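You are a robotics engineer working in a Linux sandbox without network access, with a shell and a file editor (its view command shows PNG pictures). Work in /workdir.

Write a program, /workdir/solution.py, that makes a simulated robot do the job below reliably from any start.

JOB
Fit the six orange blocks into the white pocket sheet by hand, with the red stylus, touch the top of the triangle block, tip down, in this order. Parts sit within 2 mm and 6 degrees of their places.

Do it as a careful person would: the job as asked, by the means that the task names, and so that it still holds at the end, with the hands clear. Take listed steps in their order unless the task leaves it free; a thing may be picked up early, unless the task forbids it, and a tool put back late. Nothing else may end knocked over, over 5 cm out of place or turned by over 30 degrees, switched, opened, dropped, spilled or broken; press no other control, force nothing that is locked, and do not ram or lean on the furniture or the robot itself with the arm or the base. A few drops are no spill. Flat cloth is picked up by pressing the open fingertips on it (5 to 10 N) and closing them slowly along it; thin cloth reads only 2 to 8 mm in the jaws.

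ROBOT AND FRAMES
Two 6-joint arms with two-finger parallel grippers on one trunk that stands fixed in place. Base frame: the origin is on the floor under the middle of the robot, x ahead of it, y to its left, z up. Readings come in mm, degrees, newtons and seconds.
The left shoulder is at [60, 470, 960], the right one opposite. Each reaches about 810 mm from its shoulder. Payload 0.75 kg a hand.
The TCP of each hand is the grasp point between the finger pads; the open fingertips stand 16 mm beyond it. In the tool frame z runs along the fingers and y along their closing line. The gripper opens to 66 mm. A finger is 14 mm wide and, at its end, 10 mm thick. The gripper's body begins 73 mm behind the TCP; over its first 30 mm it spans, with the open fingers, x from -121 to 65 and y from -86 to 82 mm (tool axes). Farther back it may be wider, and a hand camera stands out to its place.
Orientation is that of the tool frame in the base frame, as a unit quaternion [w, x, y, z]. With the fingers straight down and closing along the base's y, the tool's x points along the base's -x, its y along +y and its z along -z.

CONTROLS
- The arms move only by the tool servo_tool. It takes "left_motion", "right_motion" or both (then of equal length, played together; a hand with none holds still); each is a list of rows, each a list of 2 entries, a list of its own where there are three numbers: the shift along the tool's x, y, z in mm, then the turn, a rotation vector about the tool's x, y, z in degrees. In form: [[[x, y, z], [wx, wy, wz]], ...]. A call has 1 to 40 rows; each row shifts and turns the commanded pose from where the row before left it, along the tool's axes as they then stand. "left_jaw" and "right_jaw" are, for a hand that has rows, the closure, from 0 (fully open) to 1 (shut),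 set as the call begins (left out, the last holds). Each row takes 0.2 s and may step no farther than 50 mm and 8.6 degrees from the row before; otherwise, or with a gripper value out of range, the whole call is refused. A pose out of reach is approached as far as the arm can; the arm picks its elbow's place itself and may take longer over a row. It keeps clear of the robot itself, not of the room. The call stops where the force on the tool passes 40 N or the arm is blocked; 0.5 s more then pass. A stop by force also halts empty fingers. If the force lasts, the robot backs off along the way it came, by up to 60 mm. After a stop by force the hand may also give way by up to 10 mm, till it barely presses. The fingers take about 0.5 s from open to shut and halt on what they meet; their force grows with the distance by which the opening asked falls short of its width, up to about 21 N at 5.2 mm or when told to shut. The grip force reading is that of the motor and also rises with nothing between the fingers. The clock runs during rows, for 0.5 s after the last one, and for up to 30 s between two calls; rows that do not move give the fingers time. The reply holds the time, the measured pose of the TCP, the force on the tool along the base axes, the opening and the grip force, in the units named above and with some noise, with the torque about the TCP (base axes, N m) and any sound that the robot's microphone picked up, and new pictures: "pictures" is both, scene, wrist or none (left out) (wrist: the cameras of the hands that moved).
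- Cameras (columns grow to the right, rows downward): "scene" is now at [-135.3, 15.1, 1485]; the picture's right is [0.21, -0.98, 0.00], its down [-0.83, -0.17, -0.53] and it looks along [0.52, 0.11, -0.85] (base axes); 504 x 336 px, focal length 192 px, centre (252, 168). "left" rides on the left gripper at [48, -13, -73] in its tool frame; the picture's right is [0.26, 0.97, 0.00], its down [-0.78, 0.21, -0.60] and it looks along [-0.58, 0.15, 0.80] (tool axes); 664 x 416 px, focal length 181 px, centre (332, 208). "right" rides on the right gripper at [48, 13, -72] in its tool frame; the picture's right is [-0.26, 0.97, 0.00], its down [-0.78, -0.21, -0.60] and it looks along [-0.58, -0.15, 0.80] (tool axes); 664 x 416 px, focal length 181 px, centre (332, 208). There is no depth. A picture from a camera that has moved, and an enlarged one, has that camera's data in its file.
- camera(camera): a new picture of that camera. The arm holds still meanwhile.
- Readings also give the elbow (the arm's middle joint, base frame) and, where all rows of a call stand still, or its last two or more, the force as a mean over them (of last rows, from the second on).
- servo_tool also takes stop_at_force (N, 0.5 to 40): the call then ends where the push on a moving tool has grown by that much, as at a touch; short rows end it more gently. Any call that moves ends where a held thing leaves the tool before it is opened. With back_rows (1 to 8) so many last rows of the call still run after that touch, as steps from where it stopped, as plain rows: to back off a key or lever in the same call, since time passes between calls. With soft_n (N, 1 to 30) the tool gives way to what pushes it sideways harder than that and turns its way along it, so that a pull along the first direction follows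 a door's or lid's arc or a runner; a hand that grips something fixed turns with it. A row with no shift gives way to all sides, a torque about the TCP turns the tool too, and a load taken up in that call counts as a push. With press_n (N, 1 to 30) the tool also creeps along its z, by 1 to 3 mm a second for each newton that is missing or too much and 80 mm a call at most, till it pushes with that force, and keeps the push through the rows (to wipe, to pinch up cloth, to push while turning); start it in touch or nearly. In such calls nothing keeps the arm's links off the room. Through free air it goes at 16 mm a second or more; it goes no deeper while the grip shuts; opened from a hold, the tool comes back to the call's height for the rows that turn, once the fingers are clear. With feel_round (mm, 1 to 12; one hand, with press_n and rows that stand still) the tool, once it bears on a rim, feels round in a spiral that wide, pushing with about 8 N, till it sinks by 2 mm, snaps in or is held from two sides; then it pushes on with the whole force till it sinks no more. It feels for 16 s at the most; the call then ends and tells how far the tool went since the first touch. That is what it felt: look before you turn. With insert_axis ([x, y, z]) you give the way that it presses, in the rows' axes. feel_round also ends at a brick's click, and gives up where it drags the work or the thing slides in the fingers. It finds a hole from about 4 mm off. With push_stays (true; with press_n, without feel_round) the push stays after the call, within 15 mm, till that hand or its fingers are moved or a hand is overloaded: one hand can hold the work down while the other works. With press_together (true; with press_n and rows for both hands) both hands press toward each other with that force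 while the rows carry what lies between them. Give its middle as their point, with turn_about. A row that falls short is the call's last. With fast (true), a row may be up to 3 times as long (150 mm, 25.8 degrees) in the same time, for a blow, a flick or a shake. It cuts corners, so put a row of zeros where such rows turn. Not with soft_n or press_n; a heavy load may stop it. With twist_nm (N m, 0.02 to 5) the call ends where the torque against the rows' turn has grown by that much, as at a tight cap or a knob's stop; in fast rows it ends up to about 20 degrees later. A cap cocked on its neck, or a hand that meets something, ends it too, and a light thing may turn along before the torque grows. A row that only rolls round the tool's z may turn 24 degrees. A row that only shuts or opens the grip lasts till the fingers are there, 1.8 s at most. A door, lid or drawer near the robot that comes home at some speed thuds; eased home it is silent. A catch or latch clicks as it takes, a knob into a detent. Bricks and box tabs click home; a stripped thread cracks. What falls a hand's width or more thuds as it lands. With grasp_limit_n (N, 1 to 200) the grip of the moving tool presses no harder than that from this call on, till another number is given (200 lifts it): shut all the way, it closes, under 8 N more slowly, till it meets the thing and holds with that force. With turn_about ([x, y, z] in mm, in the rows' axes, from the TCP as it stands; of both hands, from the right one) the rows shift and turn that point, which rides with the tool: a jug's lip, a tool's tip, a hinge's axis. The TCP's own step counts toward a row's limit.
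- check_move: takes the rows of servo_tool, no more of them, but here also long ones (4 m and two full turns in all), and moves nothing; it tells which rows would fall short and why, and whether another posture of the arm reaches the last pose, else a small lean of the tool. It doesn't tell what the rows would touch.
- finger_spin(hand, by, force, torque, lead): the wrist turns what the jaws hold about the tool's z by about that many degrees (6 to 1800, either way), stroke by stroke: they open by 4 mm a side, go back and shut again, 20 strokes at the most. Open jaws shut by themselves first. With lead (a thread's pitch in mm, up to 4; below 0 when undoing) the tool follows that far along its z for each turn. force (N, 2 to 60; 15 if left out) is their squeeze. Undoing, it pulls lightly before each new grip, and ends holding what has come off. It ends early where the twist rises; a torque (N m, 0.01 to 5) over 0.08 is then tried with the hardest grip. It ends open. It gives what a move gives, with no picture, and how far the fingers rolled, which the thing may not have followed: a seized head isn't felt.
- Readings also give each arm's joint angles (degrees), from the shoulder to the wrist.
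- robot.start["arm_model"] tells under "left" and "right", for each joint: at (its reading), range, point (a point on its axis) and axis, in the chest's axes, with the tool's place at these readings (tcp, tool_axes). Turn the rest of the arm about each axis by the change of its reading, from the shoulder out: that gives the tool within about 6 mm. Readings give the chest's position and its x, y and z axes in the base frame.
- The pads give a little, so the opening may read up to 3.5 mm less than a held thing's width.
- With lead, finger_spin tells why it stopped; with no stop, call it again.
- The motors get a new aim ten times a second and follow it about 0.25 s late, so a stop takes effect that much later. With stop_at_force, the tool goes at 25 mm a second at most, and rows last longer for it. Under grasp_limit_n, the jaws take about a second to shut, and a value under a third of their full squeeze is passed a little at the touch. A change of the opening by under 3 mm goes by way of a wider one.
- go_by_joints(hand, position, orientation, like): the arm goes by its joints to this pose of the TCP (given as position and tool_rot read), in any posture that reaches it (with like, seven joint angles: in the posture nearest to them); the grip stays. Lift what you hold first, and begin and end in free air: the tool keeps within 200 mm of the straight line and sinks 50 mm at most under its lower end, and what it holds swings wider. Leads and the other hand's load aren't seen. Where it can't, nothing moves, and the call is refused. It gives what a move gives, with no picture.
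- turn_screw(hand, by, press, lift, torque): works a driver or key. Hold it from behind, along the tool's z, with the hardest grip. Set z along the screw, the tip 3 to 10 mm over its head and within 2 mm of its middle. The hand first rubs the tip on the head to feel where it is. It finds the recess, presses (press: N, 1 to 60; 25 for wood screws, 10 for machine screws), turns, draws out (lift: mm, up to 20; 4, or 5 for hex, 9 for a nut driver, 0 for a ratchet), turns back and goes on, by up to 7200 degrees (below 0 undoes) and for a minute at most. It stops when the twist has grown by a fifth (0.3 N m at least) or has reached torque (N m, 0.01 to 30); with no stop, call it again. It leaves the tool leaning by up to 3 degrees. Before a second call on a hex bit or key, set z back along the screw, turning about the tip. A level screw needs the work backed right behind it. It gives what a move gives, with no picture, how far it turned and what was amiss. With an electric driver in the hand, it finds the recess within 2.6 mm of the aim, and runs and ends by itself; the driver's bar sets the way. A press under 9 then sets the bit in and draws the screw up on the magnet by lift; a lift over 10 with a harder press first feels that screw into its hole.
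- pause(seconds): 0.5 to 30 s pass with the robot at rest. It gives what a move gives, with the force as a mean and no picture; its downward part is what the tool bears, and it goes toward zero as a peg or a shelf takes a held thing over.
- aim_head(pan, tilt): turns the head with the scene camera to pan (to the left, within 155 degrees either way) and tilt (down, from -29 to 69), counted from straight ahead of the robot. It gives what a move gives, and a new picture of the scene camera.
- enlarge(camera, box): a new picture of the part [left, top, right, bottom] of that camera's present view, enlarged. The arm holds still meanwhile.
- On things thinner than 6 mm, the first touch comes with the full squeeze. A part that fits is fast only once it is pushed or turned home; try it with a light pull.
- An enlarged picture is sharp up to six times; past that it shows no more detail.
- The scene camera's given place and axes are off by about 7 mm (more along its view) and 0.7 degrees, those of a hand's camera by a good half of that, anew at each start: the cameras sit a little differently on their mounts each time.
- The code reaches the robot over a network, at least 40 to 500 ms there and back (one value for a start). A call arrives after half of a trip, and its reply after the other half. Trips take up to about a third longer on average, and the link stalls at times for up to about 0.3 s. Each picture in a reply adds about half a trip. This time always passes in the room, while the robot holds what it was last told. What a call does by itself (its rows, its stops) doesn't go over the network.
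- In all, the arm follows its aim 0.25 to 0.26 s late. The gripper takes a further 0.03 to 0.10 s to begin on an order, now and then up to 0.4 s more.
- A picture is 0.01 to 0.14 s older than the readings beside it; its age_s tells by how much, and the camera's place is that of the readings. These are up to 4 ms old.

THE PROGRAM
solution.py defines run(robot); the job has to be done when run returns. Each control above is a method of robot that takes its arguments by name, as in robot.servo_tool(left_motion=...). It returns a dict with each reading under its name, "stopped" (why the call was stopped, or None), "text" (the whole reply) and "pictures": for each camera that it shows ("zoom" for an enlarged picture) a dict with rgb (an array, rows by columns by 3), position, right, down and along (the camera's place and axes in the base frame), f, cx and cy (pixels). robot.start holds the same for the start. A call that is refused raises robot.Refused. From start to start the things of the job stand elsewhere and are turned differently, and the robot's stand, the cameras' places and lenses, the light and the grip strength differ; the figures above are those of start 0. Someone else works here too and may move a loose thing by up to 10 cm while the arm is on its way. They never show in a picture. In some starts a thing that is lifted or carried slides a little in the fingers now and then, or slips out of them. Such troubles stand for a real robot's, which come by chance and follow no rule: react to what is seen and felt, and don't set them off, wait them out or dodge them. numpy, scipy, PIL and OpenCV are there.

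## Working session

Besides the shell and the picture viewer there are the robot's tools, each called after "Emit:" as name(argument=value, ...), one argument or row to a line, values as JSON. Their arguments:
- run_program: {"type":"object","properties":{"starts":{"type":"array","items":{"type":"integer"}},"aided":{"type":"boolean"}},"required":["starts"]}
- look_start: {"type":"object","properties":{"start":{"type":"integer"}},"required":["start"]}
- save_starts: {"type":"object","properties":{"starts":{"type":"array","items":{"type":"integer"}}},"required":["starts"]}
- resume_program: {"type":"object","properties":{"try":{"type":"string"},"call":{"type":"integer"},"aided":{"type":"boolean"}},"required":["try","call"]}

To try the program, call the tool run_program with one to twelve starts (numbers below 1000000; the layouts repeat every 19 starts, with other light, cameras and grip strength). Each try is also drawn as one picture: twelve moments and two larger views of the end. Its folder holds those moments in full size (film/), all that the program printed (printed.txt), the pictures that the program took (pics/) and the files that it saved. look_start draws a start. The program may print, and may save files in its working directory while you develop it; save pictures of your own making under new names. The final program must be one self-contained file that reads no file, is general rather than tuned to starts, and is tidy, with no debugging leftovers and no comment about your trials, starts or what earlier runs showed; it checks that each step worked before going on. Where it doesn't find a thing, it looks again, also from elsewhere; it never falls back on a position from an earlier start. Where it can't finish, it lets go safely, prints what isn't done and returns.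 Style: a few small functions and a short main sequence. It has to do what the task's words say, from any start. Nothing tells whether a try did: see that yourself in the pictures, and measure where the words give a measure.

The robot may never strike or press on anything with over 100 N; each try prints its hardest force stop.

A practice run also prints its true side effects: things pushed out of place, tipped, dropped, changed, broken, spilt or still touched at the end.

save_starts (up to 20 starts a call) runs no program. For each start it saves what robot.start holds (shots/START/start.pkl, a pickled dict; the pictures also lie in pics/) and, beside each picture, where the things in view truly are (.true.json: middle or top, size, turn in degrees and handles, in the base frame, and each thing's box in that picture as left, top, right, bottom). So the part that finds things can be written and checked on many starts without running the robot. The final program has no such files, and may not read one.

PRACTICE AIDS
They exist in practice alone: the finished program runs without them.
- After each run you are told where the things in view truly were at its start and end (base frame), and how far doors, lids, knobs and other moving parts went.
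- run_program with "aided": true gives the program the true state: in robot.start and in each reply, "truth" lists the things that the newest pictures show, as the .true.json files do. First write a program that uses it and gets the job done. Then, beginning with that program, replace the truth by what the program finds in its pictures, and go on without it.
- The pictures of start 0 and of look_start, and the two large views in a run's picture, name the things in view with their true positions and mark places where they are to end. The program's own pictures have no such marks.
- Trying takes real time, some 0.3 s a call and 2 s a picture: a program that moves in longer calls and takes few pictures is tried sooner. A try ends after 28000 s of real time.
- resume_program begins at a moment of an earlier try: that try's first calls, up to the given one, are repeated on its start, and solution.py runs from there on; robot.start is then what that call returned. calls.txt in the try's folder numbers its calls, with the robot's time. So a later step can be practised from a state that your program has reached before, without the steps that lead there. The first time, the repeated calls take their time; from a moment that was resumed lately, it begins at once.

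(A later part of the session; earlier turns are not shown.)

Emit:
run_program(
  starts=[91,92,95,96,97,98,99,100,101,102,103,104],
)

```text
start 91: the program ran to its end; ended at 511 s after 325 calls; force stops 0; side effects: none; picture: runs/053_start91/film.png
truly, at the start (base frame, mm): square block middle [481.0, -37.0, 763.0], turned -85.0 degrees; triangle block middle [407.0, -123.0, 763.0], turned -124.0 degrees; semicircle block middle [413.0, 28.0, 763.0], turned -79.0 degrees; pentagon block middle [484.0, 27.0, 763.0], turned -96.0 degrees; diamond block middle [320.0, -74.0, 759.0], turned 120.0 degrees; trapezoid block middle [577.0, -183.0, 759.0], turned 170.0 degrees; red stylus middle [569.0, -27.0, 808.0], turned -93.0 degrees; pocket sheet middle [455.0, 195.0, 756.0], turned -90.0 degrees; left latch lever middle [621.0, 325.0, 822.0], turned to -0.0 degrees (shut 0.0, open 110.0); left latch loop middle [621.0, 325.0, 809.0], turned to 0.0 degrees (shut 0.0, open 170.0); carrying handle middle [619.0, 165.0, 789.0], turned to -0.0 degrees (shut 0.0, open 90.0); block tray middle [446.0, -36.0, 754.0], turned -91.0 degrees; right latch lever middle [621.0, 5.0, 822.0], turned to -0.0 degrees (shut 0.0, open 110.0); right latch loop middle [621.0, 5.0, 809.0], turned to 0.0 degrees (shut 0.0, open 170.0); stylus stand middle [569.0, -28.0, 772.0], turned -93.0 degrees; power switch middle [623.0, -73.0, 805.0], turned to 12.0 degrees (shut -12.0, open 12.0)
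truly, at the end (base frame, mm): square block middle [420.0, 264.0, 765.0], turned -33.0 degrees; triangle block middle [496.0, 198.0, 765.0], turned -66.0 degrees; semicircle block middle [492.0, 124.0, 765.0], turned -129.0 degrees; pentagon block middle [421.0, 126.0, 765.0], turned -70.0 degrees; diamond block middle [492.0, 265.0, 765.0], turned 143.0 degrees; trapezoid block middle [419.0, 195.0, 765.0], turned -62.0 degrees; red stylus middle [568.0, -27.0, 808.0], turned -90.0 degrees; left latch lever middle [621.0, 325.0, 822.0], turned to -0.0 degrees (shut 0.0, open 110.0); left latch loop middle [621.0, 325.0, 809.0], turned to 0.0 degrees (shut 0.0, open 170.0); pocket sheet middle [455.0, 195.0, 756.0], turned -90.0 degrees; touch pointer middle [635.0, -525.0, 755.0], turned -90.0 degrees
truly, parts that move: left latch lever turns from 0 (shut) to 110 (open) degrees: -0 at the start, -0 to -0 on the way, -0 at the end; left latch loop turns from 0 (shut) to 170 (open) degrees: 0 at the start, 0 to 0 on the way, 0 at the end; carrying handle turns from 0 (shut) to 90 (open) degrees: -0 at the start, -0 to -0 on the way, -0 at the end; right latch lever turns from 0 (shut) to 110 (open) degrees: -0 at the start, -0 to -0 on the way, -0 at the end; right latch loop turns from 0 (shut) to 170 (open) degrees: 0 at the start, 0 to 0 on the way, 0 at the end; power switch turns from -12 (shut) to 12 (open) degrees: 12 at the start, 12 to 12 on the way, 12 at the end; stop button rim turns from 0 (shut) to 50 (open) degrees: -0 at the start, -0 to -0 on the way, -0 at the end; emergency stop button slides from 0 (shut) to 4 (open) mm: -0 at the start, -0 to -0 on the way, -0 at the end
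Done.

start 92: the program ran to its end; ended at 570 s after 306 calls; force stops 0; side effects: none; picture: runs/053_start92/film.png
truly, at the start (base frame, mm): square block middle [370.0, -104.0, 763.0], turned -64.0 degrees; triangle block middle [257.0, -147.0, 759.0], turned 34.0 degrees; semicircle block middle [222.0, -24.0, 759.0], turned 37.0 degrees; pentagon block middle [322.0, 39.0, 763.0], turned -165.0 degrees; diamond block middle [300.0, -33.0, 763.0], turned -7.0 degrees; trapezoid block middle [468.0, -187.0, 759.0], turned -172.0 degrees; red stylus middle [474.0, -47.0, 808.0], turned -69.0 degrees; stop button rim middle [589.0, -96.0, 854.0], turned to -0.0 degrees (shut 0.0, open 50.0); emergency stop button middle [589.0, -96.0, 854.0], slid to -0.0 (shut 0.0, open 4.0); stylus stand middle [474.0, -47.0, 772.0], turned -69.0 degrees; block tray middle [335.0, -33.0, 754.0], turned -91.0 degrees; right latch lever middle [521.0, 5.0, 822.0], turned to -0.0 degrees (shut 0.0, open 110.0); pocket sheet middle [355.0, 195.0, 756.0], turned -90.0 degrees; keypad cord middle [582.0, -200.0, 760.0]; capture key middle [586.0, -269.0, 776.0], slid to -0.0 (shut 0.0, open 3.0); carrying handle middle [519.0, 165.0, 789.0], turned to -0.0 degrees (shut 0.0, open 90.0)
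truly, at the end (base frame, mm): square block middle [321.0, 266.0, 765.0], turned -122.0 degrees; triangle block middle [389.0, 200.0, 765.0], turned 54.0 degrees; semicircle block middle [395.0, 125.0, 765.0], turned -127.0 degrees; pentagon block middle [323.0, 125.0, 765.0], turned -142.0 degrees; diamond block middle [393.0, 267.0, 765.0], turned -38.0 degrees; trapezoid block middle [321.0, 196.0, 765.0], turned -62.0 degrees; red stylus middle [474.0, -45.0, 808.0], turned -71.0 degrees; left latch lever middle [521.0, 325.0, 822.0], turned to -0.0 degrees (shut 0.0, open 110.0); touch pointer middle [535.0, -525.0, 755.0], turned -90.0 degrees; save key middle [586.0, -371.0, 776.0], slid to -0.0 (shut 0.0, open 3.0); pocket sheet middle [358.0, 196.0, 756.0], turned -90.0 degrees; calibrate key middle [586.0, -337.0, 776.0], slid to -0.0 (shut 0.0, open 3.0); memory stick middle [594.0, -423.0, 754.0], turned -82.0 degrees; teach key middle [586.0, -303.0, 776.0], slid to -0.0 (shut 0.0, open 3.0); vision keypad middle [600.0, -320.0, 762.0], turned -90.0 degrees; capture key middle [586.0, -269.0, 776.0], slid to -0.0 (shut 0.0, open 3.0)
truly, parts that move: stop button rim turns from 0 (shut) to 50 (open) degrees: -0 at the start, -0 to -0 on the way, -0 at the end; emergency stop button slides from 0 (shut) to 4 (open) mm: -0 at the start, -0 to -0 on the way, -0 at the end; right latch lever turns from 0 (shut) to 110 (open) degrees: -0 at the start, -0 to -0 on the way, -0 at the end; capture key slides from 0 (shut) to 3 (open) mm: -0 at the start, -0 to -0 on the way, -0 at the end; carrying handle turns from 0 (shut) to 90 (open) degrees: -0 at the start, -0 to -0 on the way, -0 at the end; teach key slides from 0 (shut) to 3 (open) mm: -0 at the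 start, -0 to -0 on the way, -0 at the end; left latch lever turns from 0 (shut) to 110 (open) degrees: -0 at the start, -0 to -0 on the way, -0 at the end; save key slides from 0 (shut) to 3 (open) mm: -0 at the start, -0 to -0 on the way, -0 at the end
Done.

start 95: the program ran to its end; ended at 492 s after 289 calls; force stops 0; side effects: none; picture: runs/053_start95/film.png
truly, at the start (base frame, mm): square block middle [512.0, -99.0, 759.0], turned -34.0 degrees; triangle block middle [381.0, -107.0, 763.0], turned -105.0 degrees; semicircle block middle [393.0, 22.0, 763.0], turned -85.0 degrees; pentagon block middle [463.0, 13.0, 763.0], turned -102.0 degrees; diamond block middle [384.0, -42.0, 763.0], turned -13.0 degrees; trapezoid block middle [466.0, -209.0, 759.0], turned 134.0 degrees; red stylus middle [547.0, 34.0, 808.0], turned -83.0 degrees; pocket sheet middle [455.0, 195.0, 756.0], turned -90.0 degrees; block tray middle [418.0, -46.0, 754.0], turned -97.0 degrees; stylus stand middle [547.0, 34.0, 772.0], turned -83.0 degrees; right latch lever middle [621.0, 5.0, 822.0], turned to -0.0 degrees (shut 0.0, open 110.0); carrying handle middle [619.0, 165.0, 789.0], turned to -0.0 degrees (shut 0.0, open 90.0); right latch loop middle [621.0, 5.0, 809.0], turned to 0.0 degrees (shut 0.0, open 170.0); left latch lever middle [621.0, 325.0, 822.0], turned to -0.0 degrees (shut 0.0, open 110.0); left latch loop middle [621.0, 325.0, 809.0], turned to 0.0 degrees (shut 0.0, open 170.0); power switch middle [623.0, -73.0, 805.0], turned to 12.0 degrees (shut -12.0, open 12.0)
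truly, at the end (base frame, mm): square block middle [419.0, 265.0, 765.0], turned -123.0 degrees; triangle block middle [496.0, 197.0, 765.0], turned -66.0 degrees; semicircle block middle [492.0, 125.0, 765.0], turned -128.0 degrees; pentagon block middle [420.0, 124.0, 765.0], turned -142.0 degrees; diamond block middle [490.0, 266.0, 765.0], turned -38.0 degrees; trapezoid block middle [419.0, 195.0, 765.0], turned -62.0 degrees; red stylus middle [547.0, 35.0, 808.0], turned -80.0 degrees; left latch lever middle [621.0, 325.0, 822.0], turned to -0.0 degrees (shut 0.0, open 110.0); left latch loop middle [621.0, 325.0, 809.0], turned to 0.0 degrees (shut 0.0, open 170.0); pocket sheet middle [455.0, 195.0, 756.0], turned -90.0 degrees; touch pointer middle [635.0, -525.0, 755.0], turned -90.0 degrees
truly, parts that move: right latch lever turns from 0 (shut) to 110 (open) degrees: -0 at the start, -0 to -0 on the way, -0 at the end; carrying handle turns from 0 (shut) to 90 (open) degrees: -0 at the start, -0 to -0 on the way, -0 at the end; right latch loop turns from 0 (shut) to 170 (open) degrees: 0 at the start, 0 to 0 on the way, 0 at the end; left latch lever turns from 0 (shut) to 110 (open) degrees: -0 at the start, -0 to -0 on the way, -0 at the end; left latch loop turns from 0 (shut) to 170 (open) degrees: 0 at the start, 0 to 0 on the way, 0 at the end; power switch turns from -12 (shut) to 12 (open) degrees: 12 at the start, 12 to 12 on the way, 12 at the end; stop button rim turns from 0 (shut) to 50 (open) degrees: -0 at the start, -0 to -0 on the way, -0 at the end; emergency stop button slides from 0 (shut) to 4 (open) mm: -0 at the start, -0 to -0 on the way, -0 at the end
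Done.

start 96: the program ran to its end; ended at 495 s after 325 calls; force stops 0; side effects: none; picture: runs/053_start96/film.png
truly, at the start (base frame, mm): square block middle [482.0, -47.0, 763.0], turned -90.0 degrees; triangle block middle [347.0, -161.0, 759.0], turned -136.0 degrees; semicircle block middle [421.0, 24.0, 763.0], turned -84.0 degrees; pentagon block middle [491.0, 16.0, 763.0], turned -101.0 degrees; diamond block middle [322.0, 22.0, 759.0], turned 108.0 degrees; trapezoid block middle [428.0, -208.0, 759.0], turned 16.0 degrees; red stylus middle [581.0, -42.0, 808.0], turned -100.0 degrees; pocket sheet middle [455.0, 195.0, 756.0], turned -90.0 degrees; block tray middle [448.0, -44.0, 754.0], turned -96.0 degrees; left latch lever middle [621.0, 325.0, 822.0], turned to -0.0 degrees (shut 0.0, open 110.0); carrying handle middle [619.0, 165.0, 789.0], turned to -0.0 degrees (shut 0.0, open 90.0); left latch loop middle [621.0, 325.0, 809.0], turned to 0.0 degrees (shut 0.0, open 170.0); power switch middle [623.0, -73.0, 805.0], turned to 12.0 degrees (shut -12.0, open 12.0); right latch lever middle [621.0, 5.0, 822.0], turned to -0.0 degrees (shut 0.0, open 110.0); stylus stand middle [581.0, -42.0, 772.0], turned -100.0 degrees; right latch loop middle [621.0, 5.0, 809.0], turned to 0.0 degrees (shut 0.0, open 170.0)
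truly, at the end (base frame, mm): square block middle [419.0, 266.0, 765.0], turned 57.0 degrees; triangle block middle [497.0, 198.0, 765.0], turned -66.0 degrees; semicircle block middle [492.0, 124.0, 765.0], turned -129.0 degrees; pentagon block middle [421.0, 126.0, 765.0], turned -70.0 degrees; diamond block middle [491.0, 265.0, 765.0], turned 142.0 degrees; trapezoid block middle [420.0, 196.0, 765.0], turned -62.0 degrees; red stylus middle [580.0, -40.0, 808.0], turned -101.0 degrees; left latch lever middle [621.0, 325.0, 822.0], turned to -0.0 degrees (shut 0.0, open 110.0); left latch loop middle [621.0, 325.0, 809.0], turned to 0.0 degrees (shut 0.0, open 170.0); pocket sheet middle [455.0, 195.0, 756.0], turned -90.0 degrees; touch pointer middle [635.0, -525.0, 755.0], turned -90.0 degrees
truly, parts that move: left latch lever turns from 0 (shut) to 110 (open) degrees: -0 at the start, -0 to -0 on the way, -0 at the end; carrying handle turns from 0 (shut) to 90 (open) degrees: -0 at the start, -0 to -0 on the way, -0 at the end; left latch loop turns from 0 (shut) to 170 (open) degrees: 0 at the start, 0 to 0 on the way, 0 at the end; power switch turns from -12 (shut) to 12 (open) degrees: 12 at the start, 12 to 12 on the way, 12 at the end; right latch lever turns from 0 (shut) to 110 (open) degrees: -0 at the start, -0 to -0 on the way, -0 at the end; right latch loop turns from 0 (shut) to 170 (open) degrees: 0 at the start, 0 to 0 on the way, 0 at the end; stop button rim turns from 0 (shut) to 50 (open) degrees: -0 at the start, -0 to -0 on the way, -0 at the end; emergency stop button slides from 0 (shut) to 4 (open) mm: -0 at the start, -0 to -0 on the way, -0 at the end
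Done.

start 97: the program ran to its end; ended at 452 s after 305 calls; force stops 0; side effects: none; picture: runs/053_start97/film.png
truly, at the start (base frame, mm): square block middle [471.0, -140.0, 763.0], turned -85.0 degrees; triangle block middle [331.0, -167.0, 759.0], turned 167.0 degrees; semicircle block middle [324.0, -94.0, 759.0], turned 96.0 degrees; pentagon block middle [473.0, -77.0, 763.0], turned -96.0 degrees; diamond block middle [401.0, -140.0, 763.0], turned -7.0 degrees; trapezoid block middle [446.0, -207.0, 763.0], turned 9.0 degrees; red stylus middle [559.0, -64.0, 808.0], turned -101.0 degrees; block tray middle [436.0, -140.0, 754.0], turned -91.0 degrees; pocket sheet middle [455.0, 95.0, 756.0], turned -90.0 degrees; right latch lever middle [621.0, -95.0, 822.0], turned to -0.0 degrees (shut 0.0, open 110.0); stylus stand middle [559.0, -64.0, 772.0], turned -101.0 degrees; power switch middle [623.0, -173.0, 805.0], turned to 12.0 degrees (shut -12.0, open 12.0); right latch loop middle [621.0, -95.0, 809.0], turned to 0.0 degrees (shut 0.0, open 170.0); stop button rim middle [689.0, -196.0, 854.0], turned to -0.0 degrees (shut 0.0, open 50.0); emergency stop button middle [689.0, -196.0, 854.0], slid to -0.0 (shut 0.0, open 4.0); carrying handle middle [619.0, 65.0, 789.0], turned to -0.0 degrees (shut 0.0, open 90.0)
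truly, at the end (base frame, mm): square block middle [418.0, 165.0, 765.0], turned 57.0 degrees; triangle block middle [496.0, 97.0, 765.0], turned -66.0 degrees; semicircle block middle [491.0, 24.0, 765.0], turned -128.0 degrees; pentagon block middle [419.0, 25.0, 765.0], turned -70.0 degrees; diamond block middle [490.0, 164.0, 765.0], turned -38.0 degrees; trapezoid block middle [418.0, 95.0, 765.0], turned -62.0 degrees; red stylus middle [558.0, -61.0, 808.0], turned -100.0 degrees
truly, parts that move: right latch lever turns from 0 (shut) to 110 (open) degrees: -0 at the start, -0 to -0 on the way, -0 at the end; power switch turns from -12 (shut) to 12 (open) degrees: 12 at the start, 12 to 12 on the way, 12 at the end; right latch loop turns from 0 (shut) to 170 (open) degrees: 0 at the start, 0 to 0 on the way, 0 at the end; stop button rim turns from 0 (shut) to 50 (open) degrees: -0 at the start, -0 to -0 on the way, -0 at the end; emergency stop button slides from 0 (shut) to 4 (open) mm: -0 at the start, -0 to -0 on the way, -0 at the end; carrying handle turns from 0 (shut) to 90 (open) degrees: -0 at the start, -0 to -0 on the way, -0 at the end; left latch lever turns from 0 (shut) to 110 (open) degrees: -0 at the start, -0 to -0 on the way, -0 at the end; left latch loop turns from 0 (shut) to 170 (open) degrees: 0 at the start, 0 to 0 on the way, 0 at the end
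Done.

start 98: the program ran to its end; ended at 526 s after 321 calls; force stops 0; side effects: none; picture: runs/053_start98/film.png
truly, at the start (base frame, mm): square block middle [418.0, -111.0, 763.0], turned -85.0 degrees; triangle block middle [274.0, -245.0, 759.0], turned 153.0 degrees; semicircle block middle [343.0, -61.0, 763.0], turned -164.0 degrees; pentagon block middle [422.0, -47.0, 763.0], turned -96.0 degrees; diamond block middle [348.0, -110.0, 763.0], turned -7.0 degrees; trapezoid block middle [369.0, -229.0, 759.0], turned -41.0 degrees; red stylus middle [503.0, -24.0, 808.0], turned -84.0 degrees; block tray middle [383.0, -110.0, 754.0], turned -91.0 degrees; power switch middle [573.0, -123.0, 805.0], turned to 12.0 degrees (shut -12.0, open 12.0); stop button rim middle [639.0, -146.0, 854.0], turned to -0.0 degrees (shut 0.0, open 50.0); emergency stop button middle [639.0, -146.0, 854.0], slid to -0.0 (shut 0.0, open 4.0); right latch lever middle [571.0, -45.0, 822.0], turned to -0.0 degrees (shut 0.0, open 110.0); pocket sheet middle [405.0, 145.0, 756.0], turned -90.0 degrees; right latch loop middle [571.0, -45.0, 809.0], turned to 0.0 degrees (shut 0.0, open 170.0); stylus stand middle [504.0, -24.0, 772.0], turned -84.0 degrees; keypad cord middle [632.0, -250.0, 760.0]
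truly, at the end (base frame, mm): square block middle [368.0, 215.0, 765.0], turned -32.0 degrees; triangle block middle [440.0, 140.0, 765.0], turned 174.0 degrees; semicircle block middle [442.0, 75.0, 765.0], turned -128.0 degrees; pentagon block middle [370.0, 75.0, 765.0], turned -70.0 degrees; diamond block middle [440.0, 216.0, 765.0], turned -37.0 degrees; trapezoid block middle [368.0, 145.0, 765.0], turned -62.0 degrees; red stylus middle [503.0, -24.0, 808.0], turned -92.0 degrees; left latch lever middle [571.0, 275.0, 822.0], turned to -0.0 degrees (shut 0.0, open 110.0); left latch loop middle [571.0, 275.0, 809.0], turned to 0.0 degrees (shut 0.0, open 170.0); touch pointer middle [585.0, -575.0, 755.0], turned -90.0 degrees; save key middle [636.0, -421.0, 776.0], slid to -0.0 (shut 0.0, open 3.0); memory stick middle [644.0, -473.0, 754.0], turned -82.0 degrees; pocket sheet middle [405.0, 145.0, 756.0], turned -90.0 degrees; vision keypad middle [650.0, -370.0, 762.0], turned -90.0 degrees
truly, parts that move: power switch turns from -12 (shut) to 12 (open) degrees: 12 at the start, 12 to 12 on the way, 12 at the end; stop button rim turns from 0 (shut) to 50 (open) degrees: -0 at the start, -0 to -0 on the way, -0 at the end; emergency stop button slides from 0 (shut) to 4 (open) mm: -0 at the start, -0 to -0 on the way, -0 at the end; right latch lever turns from 0 (shut) to 110 (open) degrees: -0 at the start, -0 to -0 on the way, -0 at the end; right latch loop turns from 0 (shut) to 170 (open) degrees: 0 at the start, 0 to 0 on the way, 0 at the end; left latch lever turns from 0 (shut) to 110 (open) degrees: -0 at the start, -0 to -0 on the way, -0 at the end; left latch loop turns from 0 (shut) to 170 (open) degrees: 0 at the start, 0 to 0 on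 the way, 0 at the end; save key slides from 0 (shut) to 3 (open) mm: -0 at the start, -0 to -0 on the way, -0 at the end
Trouble: the square block is not where it was seen
Done.

start 99: the program ran to its end; ended at 439 s after 297 calls; force stops 0; side effects: none; picture: runs/053_start99/film.png
truly, at the start (base frame, mm): square block middle [428.0, -189.0, 759.0], turned 106.0 degrees; triangle block middle [333.0, -313.0, 759.0], turned -33.0 degrees; semicircle block middle [228.0, -117.0, 759.0], turned -88.0 degrees; pentagon block middle [371.0, -103.0, 763.0], turned 97.0 degrees; diamond block middle [295.0, -145.0, 763.0], turned -6.0 degrees; trapezoid block middle [365.0, -209.0, 763.0], turned -104.0 degrees; red stylus middle [466.0, -119.0, 808.0], turned -92.0 degrees; pocket sheet middle [355.0, 95.0, 756.0], turned -90.0 degrees; carrying handle middle [519.0, 65.0, 789.0], turned to -0.0 degrees (shut 0.0, open 90.0); left latch lever middle [521.0, 225.0, 822.0], turned to -0.0 degrees (shut 0.0, open 110.0); left latch loop middle [521.0, 225.0, 809.0], turned to 0.0 degrees (shut 0.0, open 170.0); right latch lever middle [521.0, -95.0, 822.0], turned to -0.0 degrees (shut 0.0, open 110.0); stylus stand middle [466.0, -119.0, 772.0], turned -92.0 degrees; block tray middle [330.0, -145.0, 754.0], turned -90.0 degrees; stop button rim middle [589.0, -196.0, 854.0], turned to -0.0 degrees (shut 0.0, open 50.0); power switch middle [523.0, -173.0, 805.0], turned to 12.0 degrees (shut -12.0, open 12.0)
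truly, at the end (base frame, mm): square block middle [319.0, 164.0, 765.0], turned 147.0 degrees; triangle block middle [386.0, 98.0, 765.0], turned 54.0 degrees; semicircle block middle [392.0, 24.0, 765.0], turned -128.0 degrees; pentagon block middle [317.0, 23.0, 765.0], turned 146.0 degrees; diamond block middle [391.0, 165.0, 765.0], turned 142.0 degrees; trapezoid block middle [319.0, 94.0, 765.0], turned -62.0 degrees; red stylus middle [465.0, -119.0, 808.0], turned -92.0 degrees; save key middle [586.0, -471.0, 776.0], slid to -0.0 (shut 0.0, open 3.0); left latch lever middle [521.0, 225.0, 822.0], turned to -0.0 degrees (shut 0.0, open 110.0); left latch loop middle [521.0, 225.0, 809.0], turned to 0.0 degrees (shut 0.0, open 170.0); touch pointer middle [535.0, -625.0, 755.0], turned -90.0 degrees; vision keypad middle [600.0, -420.0, 762.0], turned -90.0 degrees; memory stick middle [594.0, -523.0, 754.0], turned -82.0 degrees; keypad cord middle [582.0, -300.0, 760.0]; stop button rim middle [589.0, -196.0, 854.0], turned to -0.0 degrees (shut 0.0, open 50.0); emergency stop button middle [589.0, -196.0, 854.0], slid to -0.0 (shut 0.0, open 4.0)
truly, parts that move: carrying handle turns from 0 (shut) to 90 (open) degrees: -0 at the start, -0 to -0 on the way, -0 at the end; left latch lever turns from 0 (shut) to 110 (open) degrees: -0 at the start, -0 to -0 on the way, -0 at the end; left latch loop turns from 0 (shut) to 170 (open) degrees: 0 at the start, 0 to 0 on the way, 0 at the end; right latch lever turns from 0 (shut) to 110 (open) degrees: -0 at the start, -0 to -0 on the way, -0 at the end; stop button rim turns from 0 (shut) to 50 (open) degrees: -0 at the start, -0 to -0 on the way, -0 at the end; power switch turns from -12 (shut) to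 12 (open) degrees: 12 at the start, 12 to 12 on the way, 12 at the end; capture key slides from 0 (shut) to 3 (open) mm: -0 at the start, -0 to -0 on the way, -0 at the end; teach key slides from 0 (shut) to 3 (open) mm: -0 at the start, -0 to -0 on the way, -0 at the end
Done.

start 100: the program ran to its end; ended at 623 s after 322 calls; force stops 0; side effects: none; picture: runs/053_start100/film.png
truly, at the start (base frame, mm): square block middle [446.0, -95.0, 763.0], turned -88.0 degrees; triangle block middle [515.0, -235.0, 759.0], turned 89.0 degrees; semicircle block middle [364.0, -11.0, 763.0], turned -73.0 degrees; pentagon block middle [452.0, -32.0, 763.0], turned -99.0 degrees; diamond block middle [376.0, -91.0, 763.0], turned -10.0 degrees; trapezoid block middle [562.0, -142.0, 759.0], turned 172.0 degrees; red stylus middle [575.0, -42.0, 808.0], turned -89.0 degrees; pocket sheet middle [455.0, 145.0, 756.0], turned -90.0 degrees; block tray middle [411.0, -93.0, 754.0], turned -94.0 degrees; carrying handle middle [619.0, 115.0, 789.0], turned to -0.0 degrees (shut 0.0, open 90.0); stylus stand middle [575.0, -42.0, 772.0], turned -89.0 degrees; right latch lever middle [621.0, -45.0, 822.0], turned to -0.0 degrees (shut 0.0, open 110.0); left latch lever middle [621.0, 275.0, 822.0], turned to -0.0 degrees (shut 0.0, open 110.0); right latch loop middle [621.0, -45.0, 809.0], turned to 0.0 degrees (shut 0.0, open 170.0); left latch loop middle [621.0, 275.0, 809.0], turned to 0.0 degrees (shut 0.0, open 170.0); power switch middle [623.0, -123.0, 805.0], turned to 12.0 degrees (shut -12.0, open 12.0)
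truly, at the end (base frame, mm): square block middle [419.0, 216.0, 765.0], turned -33.0 degrees; triangle block middle [487.0, 150.0, 765.0], turned 54.0 degrees; semicircle block middle [491.0, 75.0, 765.0], turned -128.0 degrees; pentagon block middle [421.0, 77.0, 765.0], turned -70.0 degrees; diamond block middle [491.0, 216.0, 765.0], turned -38.0 degrees; trapezoid block middle [419.0, 146.0, 765.0], turned -62.0 degrees; red stylus middle [576.0, -42.0, 808.0], turned -91.0 degrees; left latch lever middle [621.0, 275.0, 822.0], turned to -0.0 degrees (shut 0.0, open 110.0); left latch loop middle [621.0, 275.0, 809.0], turned to 0.0 degrees (shut 0.0, open 170.0); touch pointer middle [635.0, -575.0, 755.0], turned -90.0 degrees
truly, parts that move: carrying handle turns from 0 (shut) to 90 (open) degrees: -0 at the start, -0 to -0 on the way, -0 at the end; right latch lever turns from 0 (shut) to 110 (open) degrees: -0 at the start, -0 to -0 on the way, -0 at the end; left latch lever turns from 0 (shut) to 110 (open) degrees: -0 at the start, -0 to -0 on the way, -0 at the end; right latch loop turns from 0 (shut) to 170 (open) degrees: 0 at the start, 0 to 0 on the way, 0 at the end; left latch loop turns from 0 (shut) to 170 (open) degrees: 0 at the start, 0 to 0 on the way, 0 at the end; power switch turns from -12 (shut) to 12 (open) degrees: 12 at the start, 12 to 12 on the way, 12 at the end; stop button rim turns from 0 (shut) to 50 (open) degrees: -0 at the start, -0 to -0 on the way, -0 at the end; emergency stop button slides from 0 (shut) to 4 (open) mm: -0 at the start, -0 to -0 on the way, -0 at the end
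Done.

start 101: the program ran to its end; ended at 699 s after 416 calls; force stops 0; side effects: none; picture: runs/053_start101/film.png
truly, at the start (base frame, mm): square block middle [451.0, -95.0, 763.0], turned -108.0 degrees; triangle block middle [405.0, -157.0, 763.0], turned -99.0 degrees; semicircle block middle [403.0, -28.0, 763.0], turned -79.0 degrees; pentagon block middle [473.0, -29.0, 763.0], turned -96.0 degrees; diamond block middle [338.0, -69.0, 759.0], turned -129.0 degrees; trapezoid block middle [528.0, -239.0, 759.0], turned -143.0 degrees; red stylus middle [579.0, -82.0, 808.0], turned -88.0 degrees; pocket sheet middle [455.0, 145.0, 756.0], turned -90.0 degrees; block tray middle [435.0, -93.0, 754.0], turned -91.0 degrees; carrying handle middle [619.0, 115.0, 789.0], turned to -0.0 degrees (shut 0.0, open 90.0); left latch lever middle [621.0, 275.0, 822.0], turned to -0.0 degrees (shut 0.0, open 110.0); left latch loop middle [621.0, 275.0, 809.0], turned to 0.0 degrees (shut 0.0, open 170.0); right latch lever middle [621.0, -45.0, 822.0], turned to -0.0 degrees (shut 0.0, open 110.0); right latch loop middle [621.0, -45.0, 809.0], turned to 0.0 degrees (shut 0.0, open 170.0); stylus stand middle [579.0, -82.0, 772.0], turned -88.0 degrees
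truly, at the end (base frame, mm): square block middle [420.0, 214.0, 765.0], turned -33.0 degrees; triangle block middle [498.0, 147.0, 765.0], turned -66.0 degrees; semicircle block middle [494.0, 73.0, 765.0], turned -128.0 degrees; pentagon block middle [423.0, 74.0, 765.0], turned -69.0 degrees; diamond block middle [492.0, 213.0, 765.0], turned 142.0 degrees; trapezoid block middle [420.0, 143.0, 765.0], turned -61.0 degrees; red stylus middle [577.0, -77.0, 808.0], turned -91.0 degrees; left latch lever middle [621.0, 275.0, 822.0], turned to -0.0 degrees (shut 0.0, open 110.0); left latch loop middle [621.0, 275.0, 809.0], turned to 0.0 degrees (shut 0.0, open 170.0); touch pointer middle [635.0, -575.0, 755.0], turned -90.0 degrees; pocket sheet middle [456.0, 144.0, 756.0], turned -90.0 degrees
truly, parts that move: carrying handle turns from 0 (shut) to 90 (open) degrees: -0 at the start, -0 to -0 on the way, -0 at the end; left latch lever turns from 0 (shut) to 110 (open) degrees: -0 at the start, -0 to -0 on the way, -0 at the end; left latch loop turns from 0 (shut) to 170 (open) degrees: 0 at the start, 0 to 0 on the way, 0 at the end; right latch lever turns from 0 (shut) to 110 (open) degrees: -0 at the start, -0 to -0 on the way, -0 at the end; right latch loop turns from 0 (shut) to 170 (open) degrees: 0 at the start, 0 to 0 on the way, 0 at the end; power switch turns from -12 (shut) to 12 (open) degrees: 12 at the start, 12 to 12 on the way, 12 at the end; stop button rim turns from 0 (shut) to 50 (open) degrees: -0 at the start, -0 to -0 on the way, -0 at the end; emergency stop button slides from 0 (shut) to 4 (open) mm: -0 at the start, -0 to -0 on the way, -0 at the end
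Trouble: the left arm does not reach there
Trouble: the left arm does not reach there
Done.

start 102: the program ran to its end; ended at 443 s after 295 calls; force stops 0; side effects: none; picture: runs/053_start102/film.png
truly, at the start (base frame, mm): square block middle [415.0, -45.0, 763.0], turned -84.0 degrees; triangle block middle [273.0, -14.0, 759.0], turned 29.0 degrees; semicircle block middle [346.0, 19.0, 763.0], turned -78.0 degrees; pentagon block middle [417.0, 19.0, 763.0], turned -95.0 degrees; diamond block middle [345.0, -45.0, 763.0], turned -6.0 degrees; trapezoid block middle [403.0, -213.0, 759.0], turned -138.0 degrees; red stylus middle [524.0, -29.0, 808.0], turned -90.0 degrees; pocket sheet middle [405.0, 195.0, 756.0], turned -90.0 degrees; block tray middle [380.0, -45.0, 754.0], turned -90.0 degrees; carrying handle middle [569.0, 165.0, 789.0], turned to -0.0 degrees (shut 0.0, open 90.0); right latch lever middle [571.0, 5.0, 822.0], turned to -0.0 degrees (shut 0.0, open 110.0); power switch middle [573.0, -73.0, 805.0], turned to 12.0 degrees (shut -12.0, open 12.0); stylus stand middle [524.0, -29.0, 772.0], turned -90.0 degrees; left latch lever middle [571.0, 325.0, 822.0], turned to -0.0 degrees (shut 0.0, open 110.0); stop button rim middle [639.0, -96.0, 854.0], turned to -0.0 degrees (shut 0.0, open 50.0); emergency stop button middle [639.0, -96.0, 854.0], slid to -0.0 (shut 0.0, open 4.0)
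truly, at the end (base frame, mm): square block middle [378.0, 271.0, 765.0], turned -34.0 degrees; triangle block middle [443.0, 203.0, 765.0], turned 53.0 degrees; semicircle block middle [448.0, 129.0, 765.0], turned -130.0 degrees; pentagon block middle [377.0, 132.0, 765.0], turned -71.0 degrees; diamond block middle [449.0, 270.0, 765.0], turned -39.0 degrees; trapezoid block middle [376.0, 201.0, 765.0], turned -63.0 degrees; red stylus middle [525.0, -27.0, 808.0], turned -82.0 degrees; left latch lever middle [571.0, 325.0, 822.0], turned to -0.0 degrees (shut 0.0, open 110.0); left latch loop middle [571.0, 325.0, 809.0], turned to 0.0 degrees (shut 0.0, open 170.0); touch pointer middle [585.0, -525.0, 755.0], turned -90.0 degrees; pocket sheet middle [412.0, 201.0, 756.0], turned -91.0 degrees; memory stick middle [644.0, -423.0, 754.0], turned -82.0 degrees; vision keypad middle [650.0, -320.0, 762.0], turned -90.0 degrees
truly, parts that move: carrying handle turns from 0 (shut) to 90 (open) degrees: -0 at the start, -0 to -0 on the way, -0 at the end; right latch lever turns from 0 (shut) to 110 (open) degrees: -0 at the start, -0 to -0 on the way, -0 at the end; power switch turns from -12 (shut) to 12 (open) degrees: 12 at the start, 12 to 12 on the way, 12 at the end; left latch lever turns from 0 (shut) to 110 (open) degrees: -0 at the start, -0 to -0 on the way, -0 at the end; stop button rim turns from 0 (shut) to 50 (open) degrees: -0 at the start, -0 to -0 on the way, -0 at the end; emergency stop button slides from 0 (shut) to 4 (open) mm: -0 at the start, -0 to -0 on the way, -0 at the end; left latch loop turns from 0 (shut) to 170 (open) degrees: 0 at the start, 0 to 0 on the way, 0 at the end; calibrate key slides from 0 (shut) to 3 (open)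 mm: -0 at the start, -0 to -0 on the way, -0 at the end
Trouble: the square block is not where it was seen
Done.

start 103: the program ran to its end; ended at 483 s after 304 calls; force stops 0; side effects: none; picture: runs/053_start103/film.png
truly, at the start (base frame, mm): square block middle [321.0, 15.0, 763.0], turned -80.0 degrees; triangle block middle [250.0, -174.0, 759.0], turned -49.0 degrees; semicircle block middle [249.0, 74.0, 763.0], turned -74.0 degrees; pentagon block middle [319.0, 78.0, 763.0], turned -91.0 degrees; diamond block middle [252.0, 10.0, 763.0], turned -2.0 degrees; trapezoid block middle [397.0, -153.0, 759.0], turned 7.0 degrees; red stylus middle [426.0, 5.0, 808.0], turned -81.0 degrees; power switch middle [473.0, -23.0, 805.0], turned to 12.0 degrees (shut -12.0, open 12.0); stop button rim middle [539.0, -46.0, 854.0], turned to -0.0 degrees (shut 0.0, open 50.0); emergency stop button middle [539.0, -46.0, 854.0], slid to -0.0 (shut 0.0, open 4.0); right latch lever middle [471.0, 55.0, 822.0], turned to -0.0 degrees (shut 0.0, open 110.0); stylus stand middle [426.0, 5.0, 772.0], turned -81.0 degrees; block tray middle [286.0, 12.0, 754.0], turned -86.0 degrees; carrying handle middle [469.0, 215.0, 789.0], turned to -0.0 degrees (shut 0.0, open 90.0); left latch lever middle [471.0, 375.0, 822.0], turned to -0.0 degrees (shut 0.0, open 110.0); pocket sheet middle [305.0, 245.0, 756.0], turned -90.0 degrees
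truly, at the end (base frame, mm): square block middle [270.0, 315.0, 765.0], turned -33.0 degrees; triangle block middle [348.0, 247.0, 765.0], turned -66.0 degrees; semicircle block middle [343.0, 173.0, 765.0], turned -129.0 degrees; pentagon block middle [272.0, 175.0, 765.0], turned -70.0 degrees; diamond block middle [342.0, 315.0, 765.0], turned 142.0 degrees; trapezoid block middle [270.0, 245.0, 765.0], turned -62.0 degrees; red stylus middle [428.0, 3.0, 808.0], turned -70.0 degrees; left latch lever middle [471.0, 375.0, 822.0], turned to -0.0 degrees (shut 0.0, open 110.0); left latch loop middle [471.0, 375.0, 809.0], turned to 0.0 degrees (shut 0.0, open 170.0); touch pointer middle [485.0, -475.0, 755.0], turned -90.0 degrees; pocket sheet middle [306.0, 245.0, 756.0], turned -90.0 degrees; save key middle [536.0, -321.0, 776.0], slid to -0.0 (shut 0.0, open 3.0); memory stick middle [544.0, -373.0, 754.0], turned -82.0 degrees; carrying handle middle [469.0, 215.0, 789.0], turned to -0.0 degrees (shut 0.0, open 90.0); calibrate key middle [536.0, -287.0, 776.0], slid to -0.0 (shut 0.0, open 3.0); teach key middle [536.0, -253.0, 776.0], slid to -0.0 (shut 0.0, open 3.0)
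truly, parts that move: power switch turns from -12 (shut) to 12 (open) degrees: 12 at the start, 12 to 12 on the way, 12 at the end; stop button rim turns from 0 (shut) to 50 (open) degrees: -0 at the start, -0 to -0 on the way, -0 at the end; emergency stop button slides from 0 (shut) to 4 (open) mm: -0 at the start, -0 to -0 on the way, -0 at the end; right latch lever turns from 0 (shut) to 110 (open) degrees: -0 at the start, -0 to -0 on the way, -0 at the end; carrying handle turns from 0 (shut) to 90 (open) degrees: -0 at the start, -0 to -0 on the way, -0 at the end; left latch lever turns from 0 (shut) to 110 (open) degrees: -0 at the start, -0 to -0 on the way, -0 at the end; left latch loop turns from 0 (shut) to 170 (open) degrees: 0 at the start, 0 to 0 on the way, 0 at the end; save key slides from 0 (shut) to 3 (open) mm: -0 at the start, -0 to -0 on the way, -0 at the end
Done.

start 104: the program ran to its end; ended at 542 s after 353 calls; force stops 0; side effects: none; picture: runs/053_start104/film.png
truly, at the start (base frame, mm): square block middle [465.0, -95.0, 763.0], turned -84.0 degrees; triangle block middle [359.0, -254.0, 759.0], turned 97.0 degrees; semicircle block middle [398.0, -45.0, 763.0], turned 95.0 degrees; pentagon block middle [467.0, -31.0, 763.0], turned -95.0 degrees; diamond block middle [340.0, -113.0, 759.0], turned -124.0 degrees; trapezoid block middle [584.0, -141.0, 759.0], turned 119.0 degrees; red stylus middle [558.0, -52.0, 808.0], turned -89.0 degrees; pocket sheet middle [455.0, 145.0, 756.0], turned -90.0 degrees; block tray middle [430.0, -95.0, 754.0], turned -90.0 degrees; capture key middle [686.0, -319.0, 776.0], slid to -0.0 (shut 0.0, open 3.0); right latch lever middle [621.0, -45.0,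 822.0], turned to -0.0 degrees (shut 0.0, open 110.0); teach key middle [686.0, -353.0, 776.0], slid to -0.0 (shut 0.0, open 3.0); keypad cord middle [682.0, -250.0, 760.0]; stylus stand middle [558.0, -52.0, 772.0], turned -89.0 degrees; calibrate key middle [686.0, -387.0, 776.0], slid to -0.0 (shut 0.0, open 3.0); carrying handle middle [619.0, 115.0, 789.0], turned to -0.0 degrees (shut 0.0, open 90.0)
truly, at the end (base frame, mm): square block middle [420.0, 215.0, 765.0], turned -124.0 degrees; triangle block middle [492.0, 139.0, 765.0], turned 174.0 degrees; semicircle block middle [493.0, 73.0, 765.0], turned -128.0 degrees; pentagon block middle [422.0, 75.0, 765.0], turned -70.0 degrees; diamond block middle [492.0, 215.0, 765.0], turned -38.0 degrees; trapezoid block middle [420.0, 145.0, 765.0], turned -62.0 degrees; red stylus middle [559.0, -51.0, 808.0], turned -89.0 degrees; left latch lever middle [621.0, 275.0, 822.0], turned to -0.0 degrees (shut 0.0, open 110.0); left latch loop middle [621.0, 275.0, 809.0], turned to 0.0 degrees (shut 0.0, open 170.0); touch pointer middle [635.0, -575.0, 755.0], turned -90.0 degrees
truly, parts that move: capture key slides from 0 (shut) to 3 (open) mm: -0 at the start, -0 to -0 on the way, -0 at the end; right latch lever turns from 0 (shut) to 110 (open) degrees: -0 at the start, -0 to -0 on the way, -0 at the end; teach key slides from 0 (shut) to 3 (open) mm: -0 at the start, -0 to -0 on the way, -0 at the end; calibrate key slides from 0 (shut) to 3 (open) mm: -0 at the start, -0 to -0 on the way, -0 at the end; carrying handle turns from 0 (shut) to 90 (open) degrees: -0 at the start, -0 to -0 on the way, -0 at the end; save key slides from 0 (shut) to 3 (open) mm: -0 at the start, -0 to -0 on the way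, -0 at the end; left latch lever turns from 0 (shut) to 110 (open) degrees: -0 at the start, -0 to -0 on the way, -0 at the end; left latch loop turns from 0 (shut) to 170 (open) degrees: 0 at the start, 0 to 0 on the way, 0 at the end
Done.
```

```bash
cd /workdir; ls runs/053_start102 runs/053_start102/film; ls runs/053_start102/pics | head -20; head -c 1500 runs/053_start102/calls.txt; cat runs/053_start102/printed.txt; cat dev/replay.py
```

```text
runs/053_start102:
calls.txt
film
film.png
pics
printed.txt
solution.py

runs/053_start102/film:
00_0s.png
01_21s.png
02_41s.png
03_82s.png
04_102s.png
05_128s.png
06_164s.png
07_204s.png
08_251s.png
09_326s.png
10_395s.png
11_443s.png
000_left.json
000_left.png
000_right.json
000_right.png
000_scene.json
000_scene.png
006_scene.json
006_scene.png
007_zoom.json
007_zoom.png
008_zoom.json
008_zoom.png
009_zoom.json
009_zoom.png
010_zoom.json
010_zoom.png
014_zoom.json
014_zoom.png
015_zoom.json
015_zoom.png
1 1.0 s go_by_joints
2 4.0 s servo_tool
3 4.9 s go_by_joints
4 7.9 s servo_tool
5 9.2 s aim_head
6 9.8 s enlarge
7 10.3 s enlarge
8 11.9 s enlarge
9 14.2 s enlarge
10 15.8 s servo_tool
11 18.3 s servo_tool
12 18.4 s enlarge
13 18.7 s enlarge
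14 20.7 s servo_tool
15 20.8 s enlarge
16 21.1 s enlarge
17 24.1 s servo_tool
18 24.9 s go_by_joints
19 26.3 s servo_tool
20 30.8 s servo_tool
21 30.9 s enlarge
22 31.2 s enlarge
23 33.2 s servo_tool
24 33.3 s enlarge
25 33.6 s enlarge
26 39.4 s servo_tool
27 40.2 s go_by_joints
28 41.3 s aim_head
29 41.5 s enlarge
30 42.0 s enlarge
31 43.4 s enlarge
32 45.9 s enlarge
33 49.5 s servo_tool
34 53.8 s servo_tool
35 53.9 s enlarge
36 56.2 s servo_tool
37 56.3 s enlarge
38 58.5 s servo_tool
39 60.6 s servo_tool
40 62.4 s servo_tool
41 63.8 s servo_tool
42 63.9 s enlarge
43 65.1 s servo_tool
44 66.7 s servo_tool
45 66.8 s enlarge
46 67.2 s enlarge
47 69.7 s servo_tool
48 69.8 s enlarge
49 70.2 s enlarge
50 72.7 s servo_tool
51 74.6 s servo_tool
52 76.0 s servo_tool
53 77.4 s servo_tool
54 80.9 s servo_tool
55 81.7 s go_by_joints
56 82.8 s aim_head
57 83.0 s enlarge
58 83.5 s enlarge
59 84.2 s enlarge
60 85.8 s enlarge
61 88.7 s servo_tool
62 93.2 s servo_tool
63 93.3 s enlarge
64 96.0 s servo_tool
65 96.0 s enlarge
66 98.6 s servo_tool
67 100.6 s servo_tool
68 102.0 s servo_tool
69 102.1 s enlarge
70 103.6 s servo_tool
71 106.3 s servo_tool
72 107.2 s servo_tool
73 107.3 s enlarge
74 107.9 s enlarge
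75 110.4 s servo_tool
76 110.5 s enlarge
77 1Trouble: the square block is not where it was seen
Done.
import sys,pickle,cv2,os,glob,shutil
sys.path.insert(0,'/workdir');import solution as S
run=glob.glob('/workdir/runs/%s*'%sys.argv[1])[0]
start,calls=pickle.load(open(run+'/calls.pkl','rb'))
class R:
    replay=True;Refused=type('Refused',(Exception,),{})
    def __init__(s):s.start=start;s.i=0
    def __getattr__(s,name):
        def call(**k):
            if s.i>=min(len(calls),int(sys.argv[2]) if len(sys.argv)>2 else 9999) or calls[s.i][0]!=name: print('replay diverges at',s.i,name);os._exit(0)
            r=dict(calls[s.i][2]);s.i+=1
            r['pictures']={c:{**p,'rgb':cv2.imdecode(p['rgb'],1)} for c,p in r['pictures'].items()};return r
        return call
shutil.rmtree('/workdir/tmp/draw',True);os.makedirs('/workdir/tmp/draw');S.DRAW=True
S.run(R())
```

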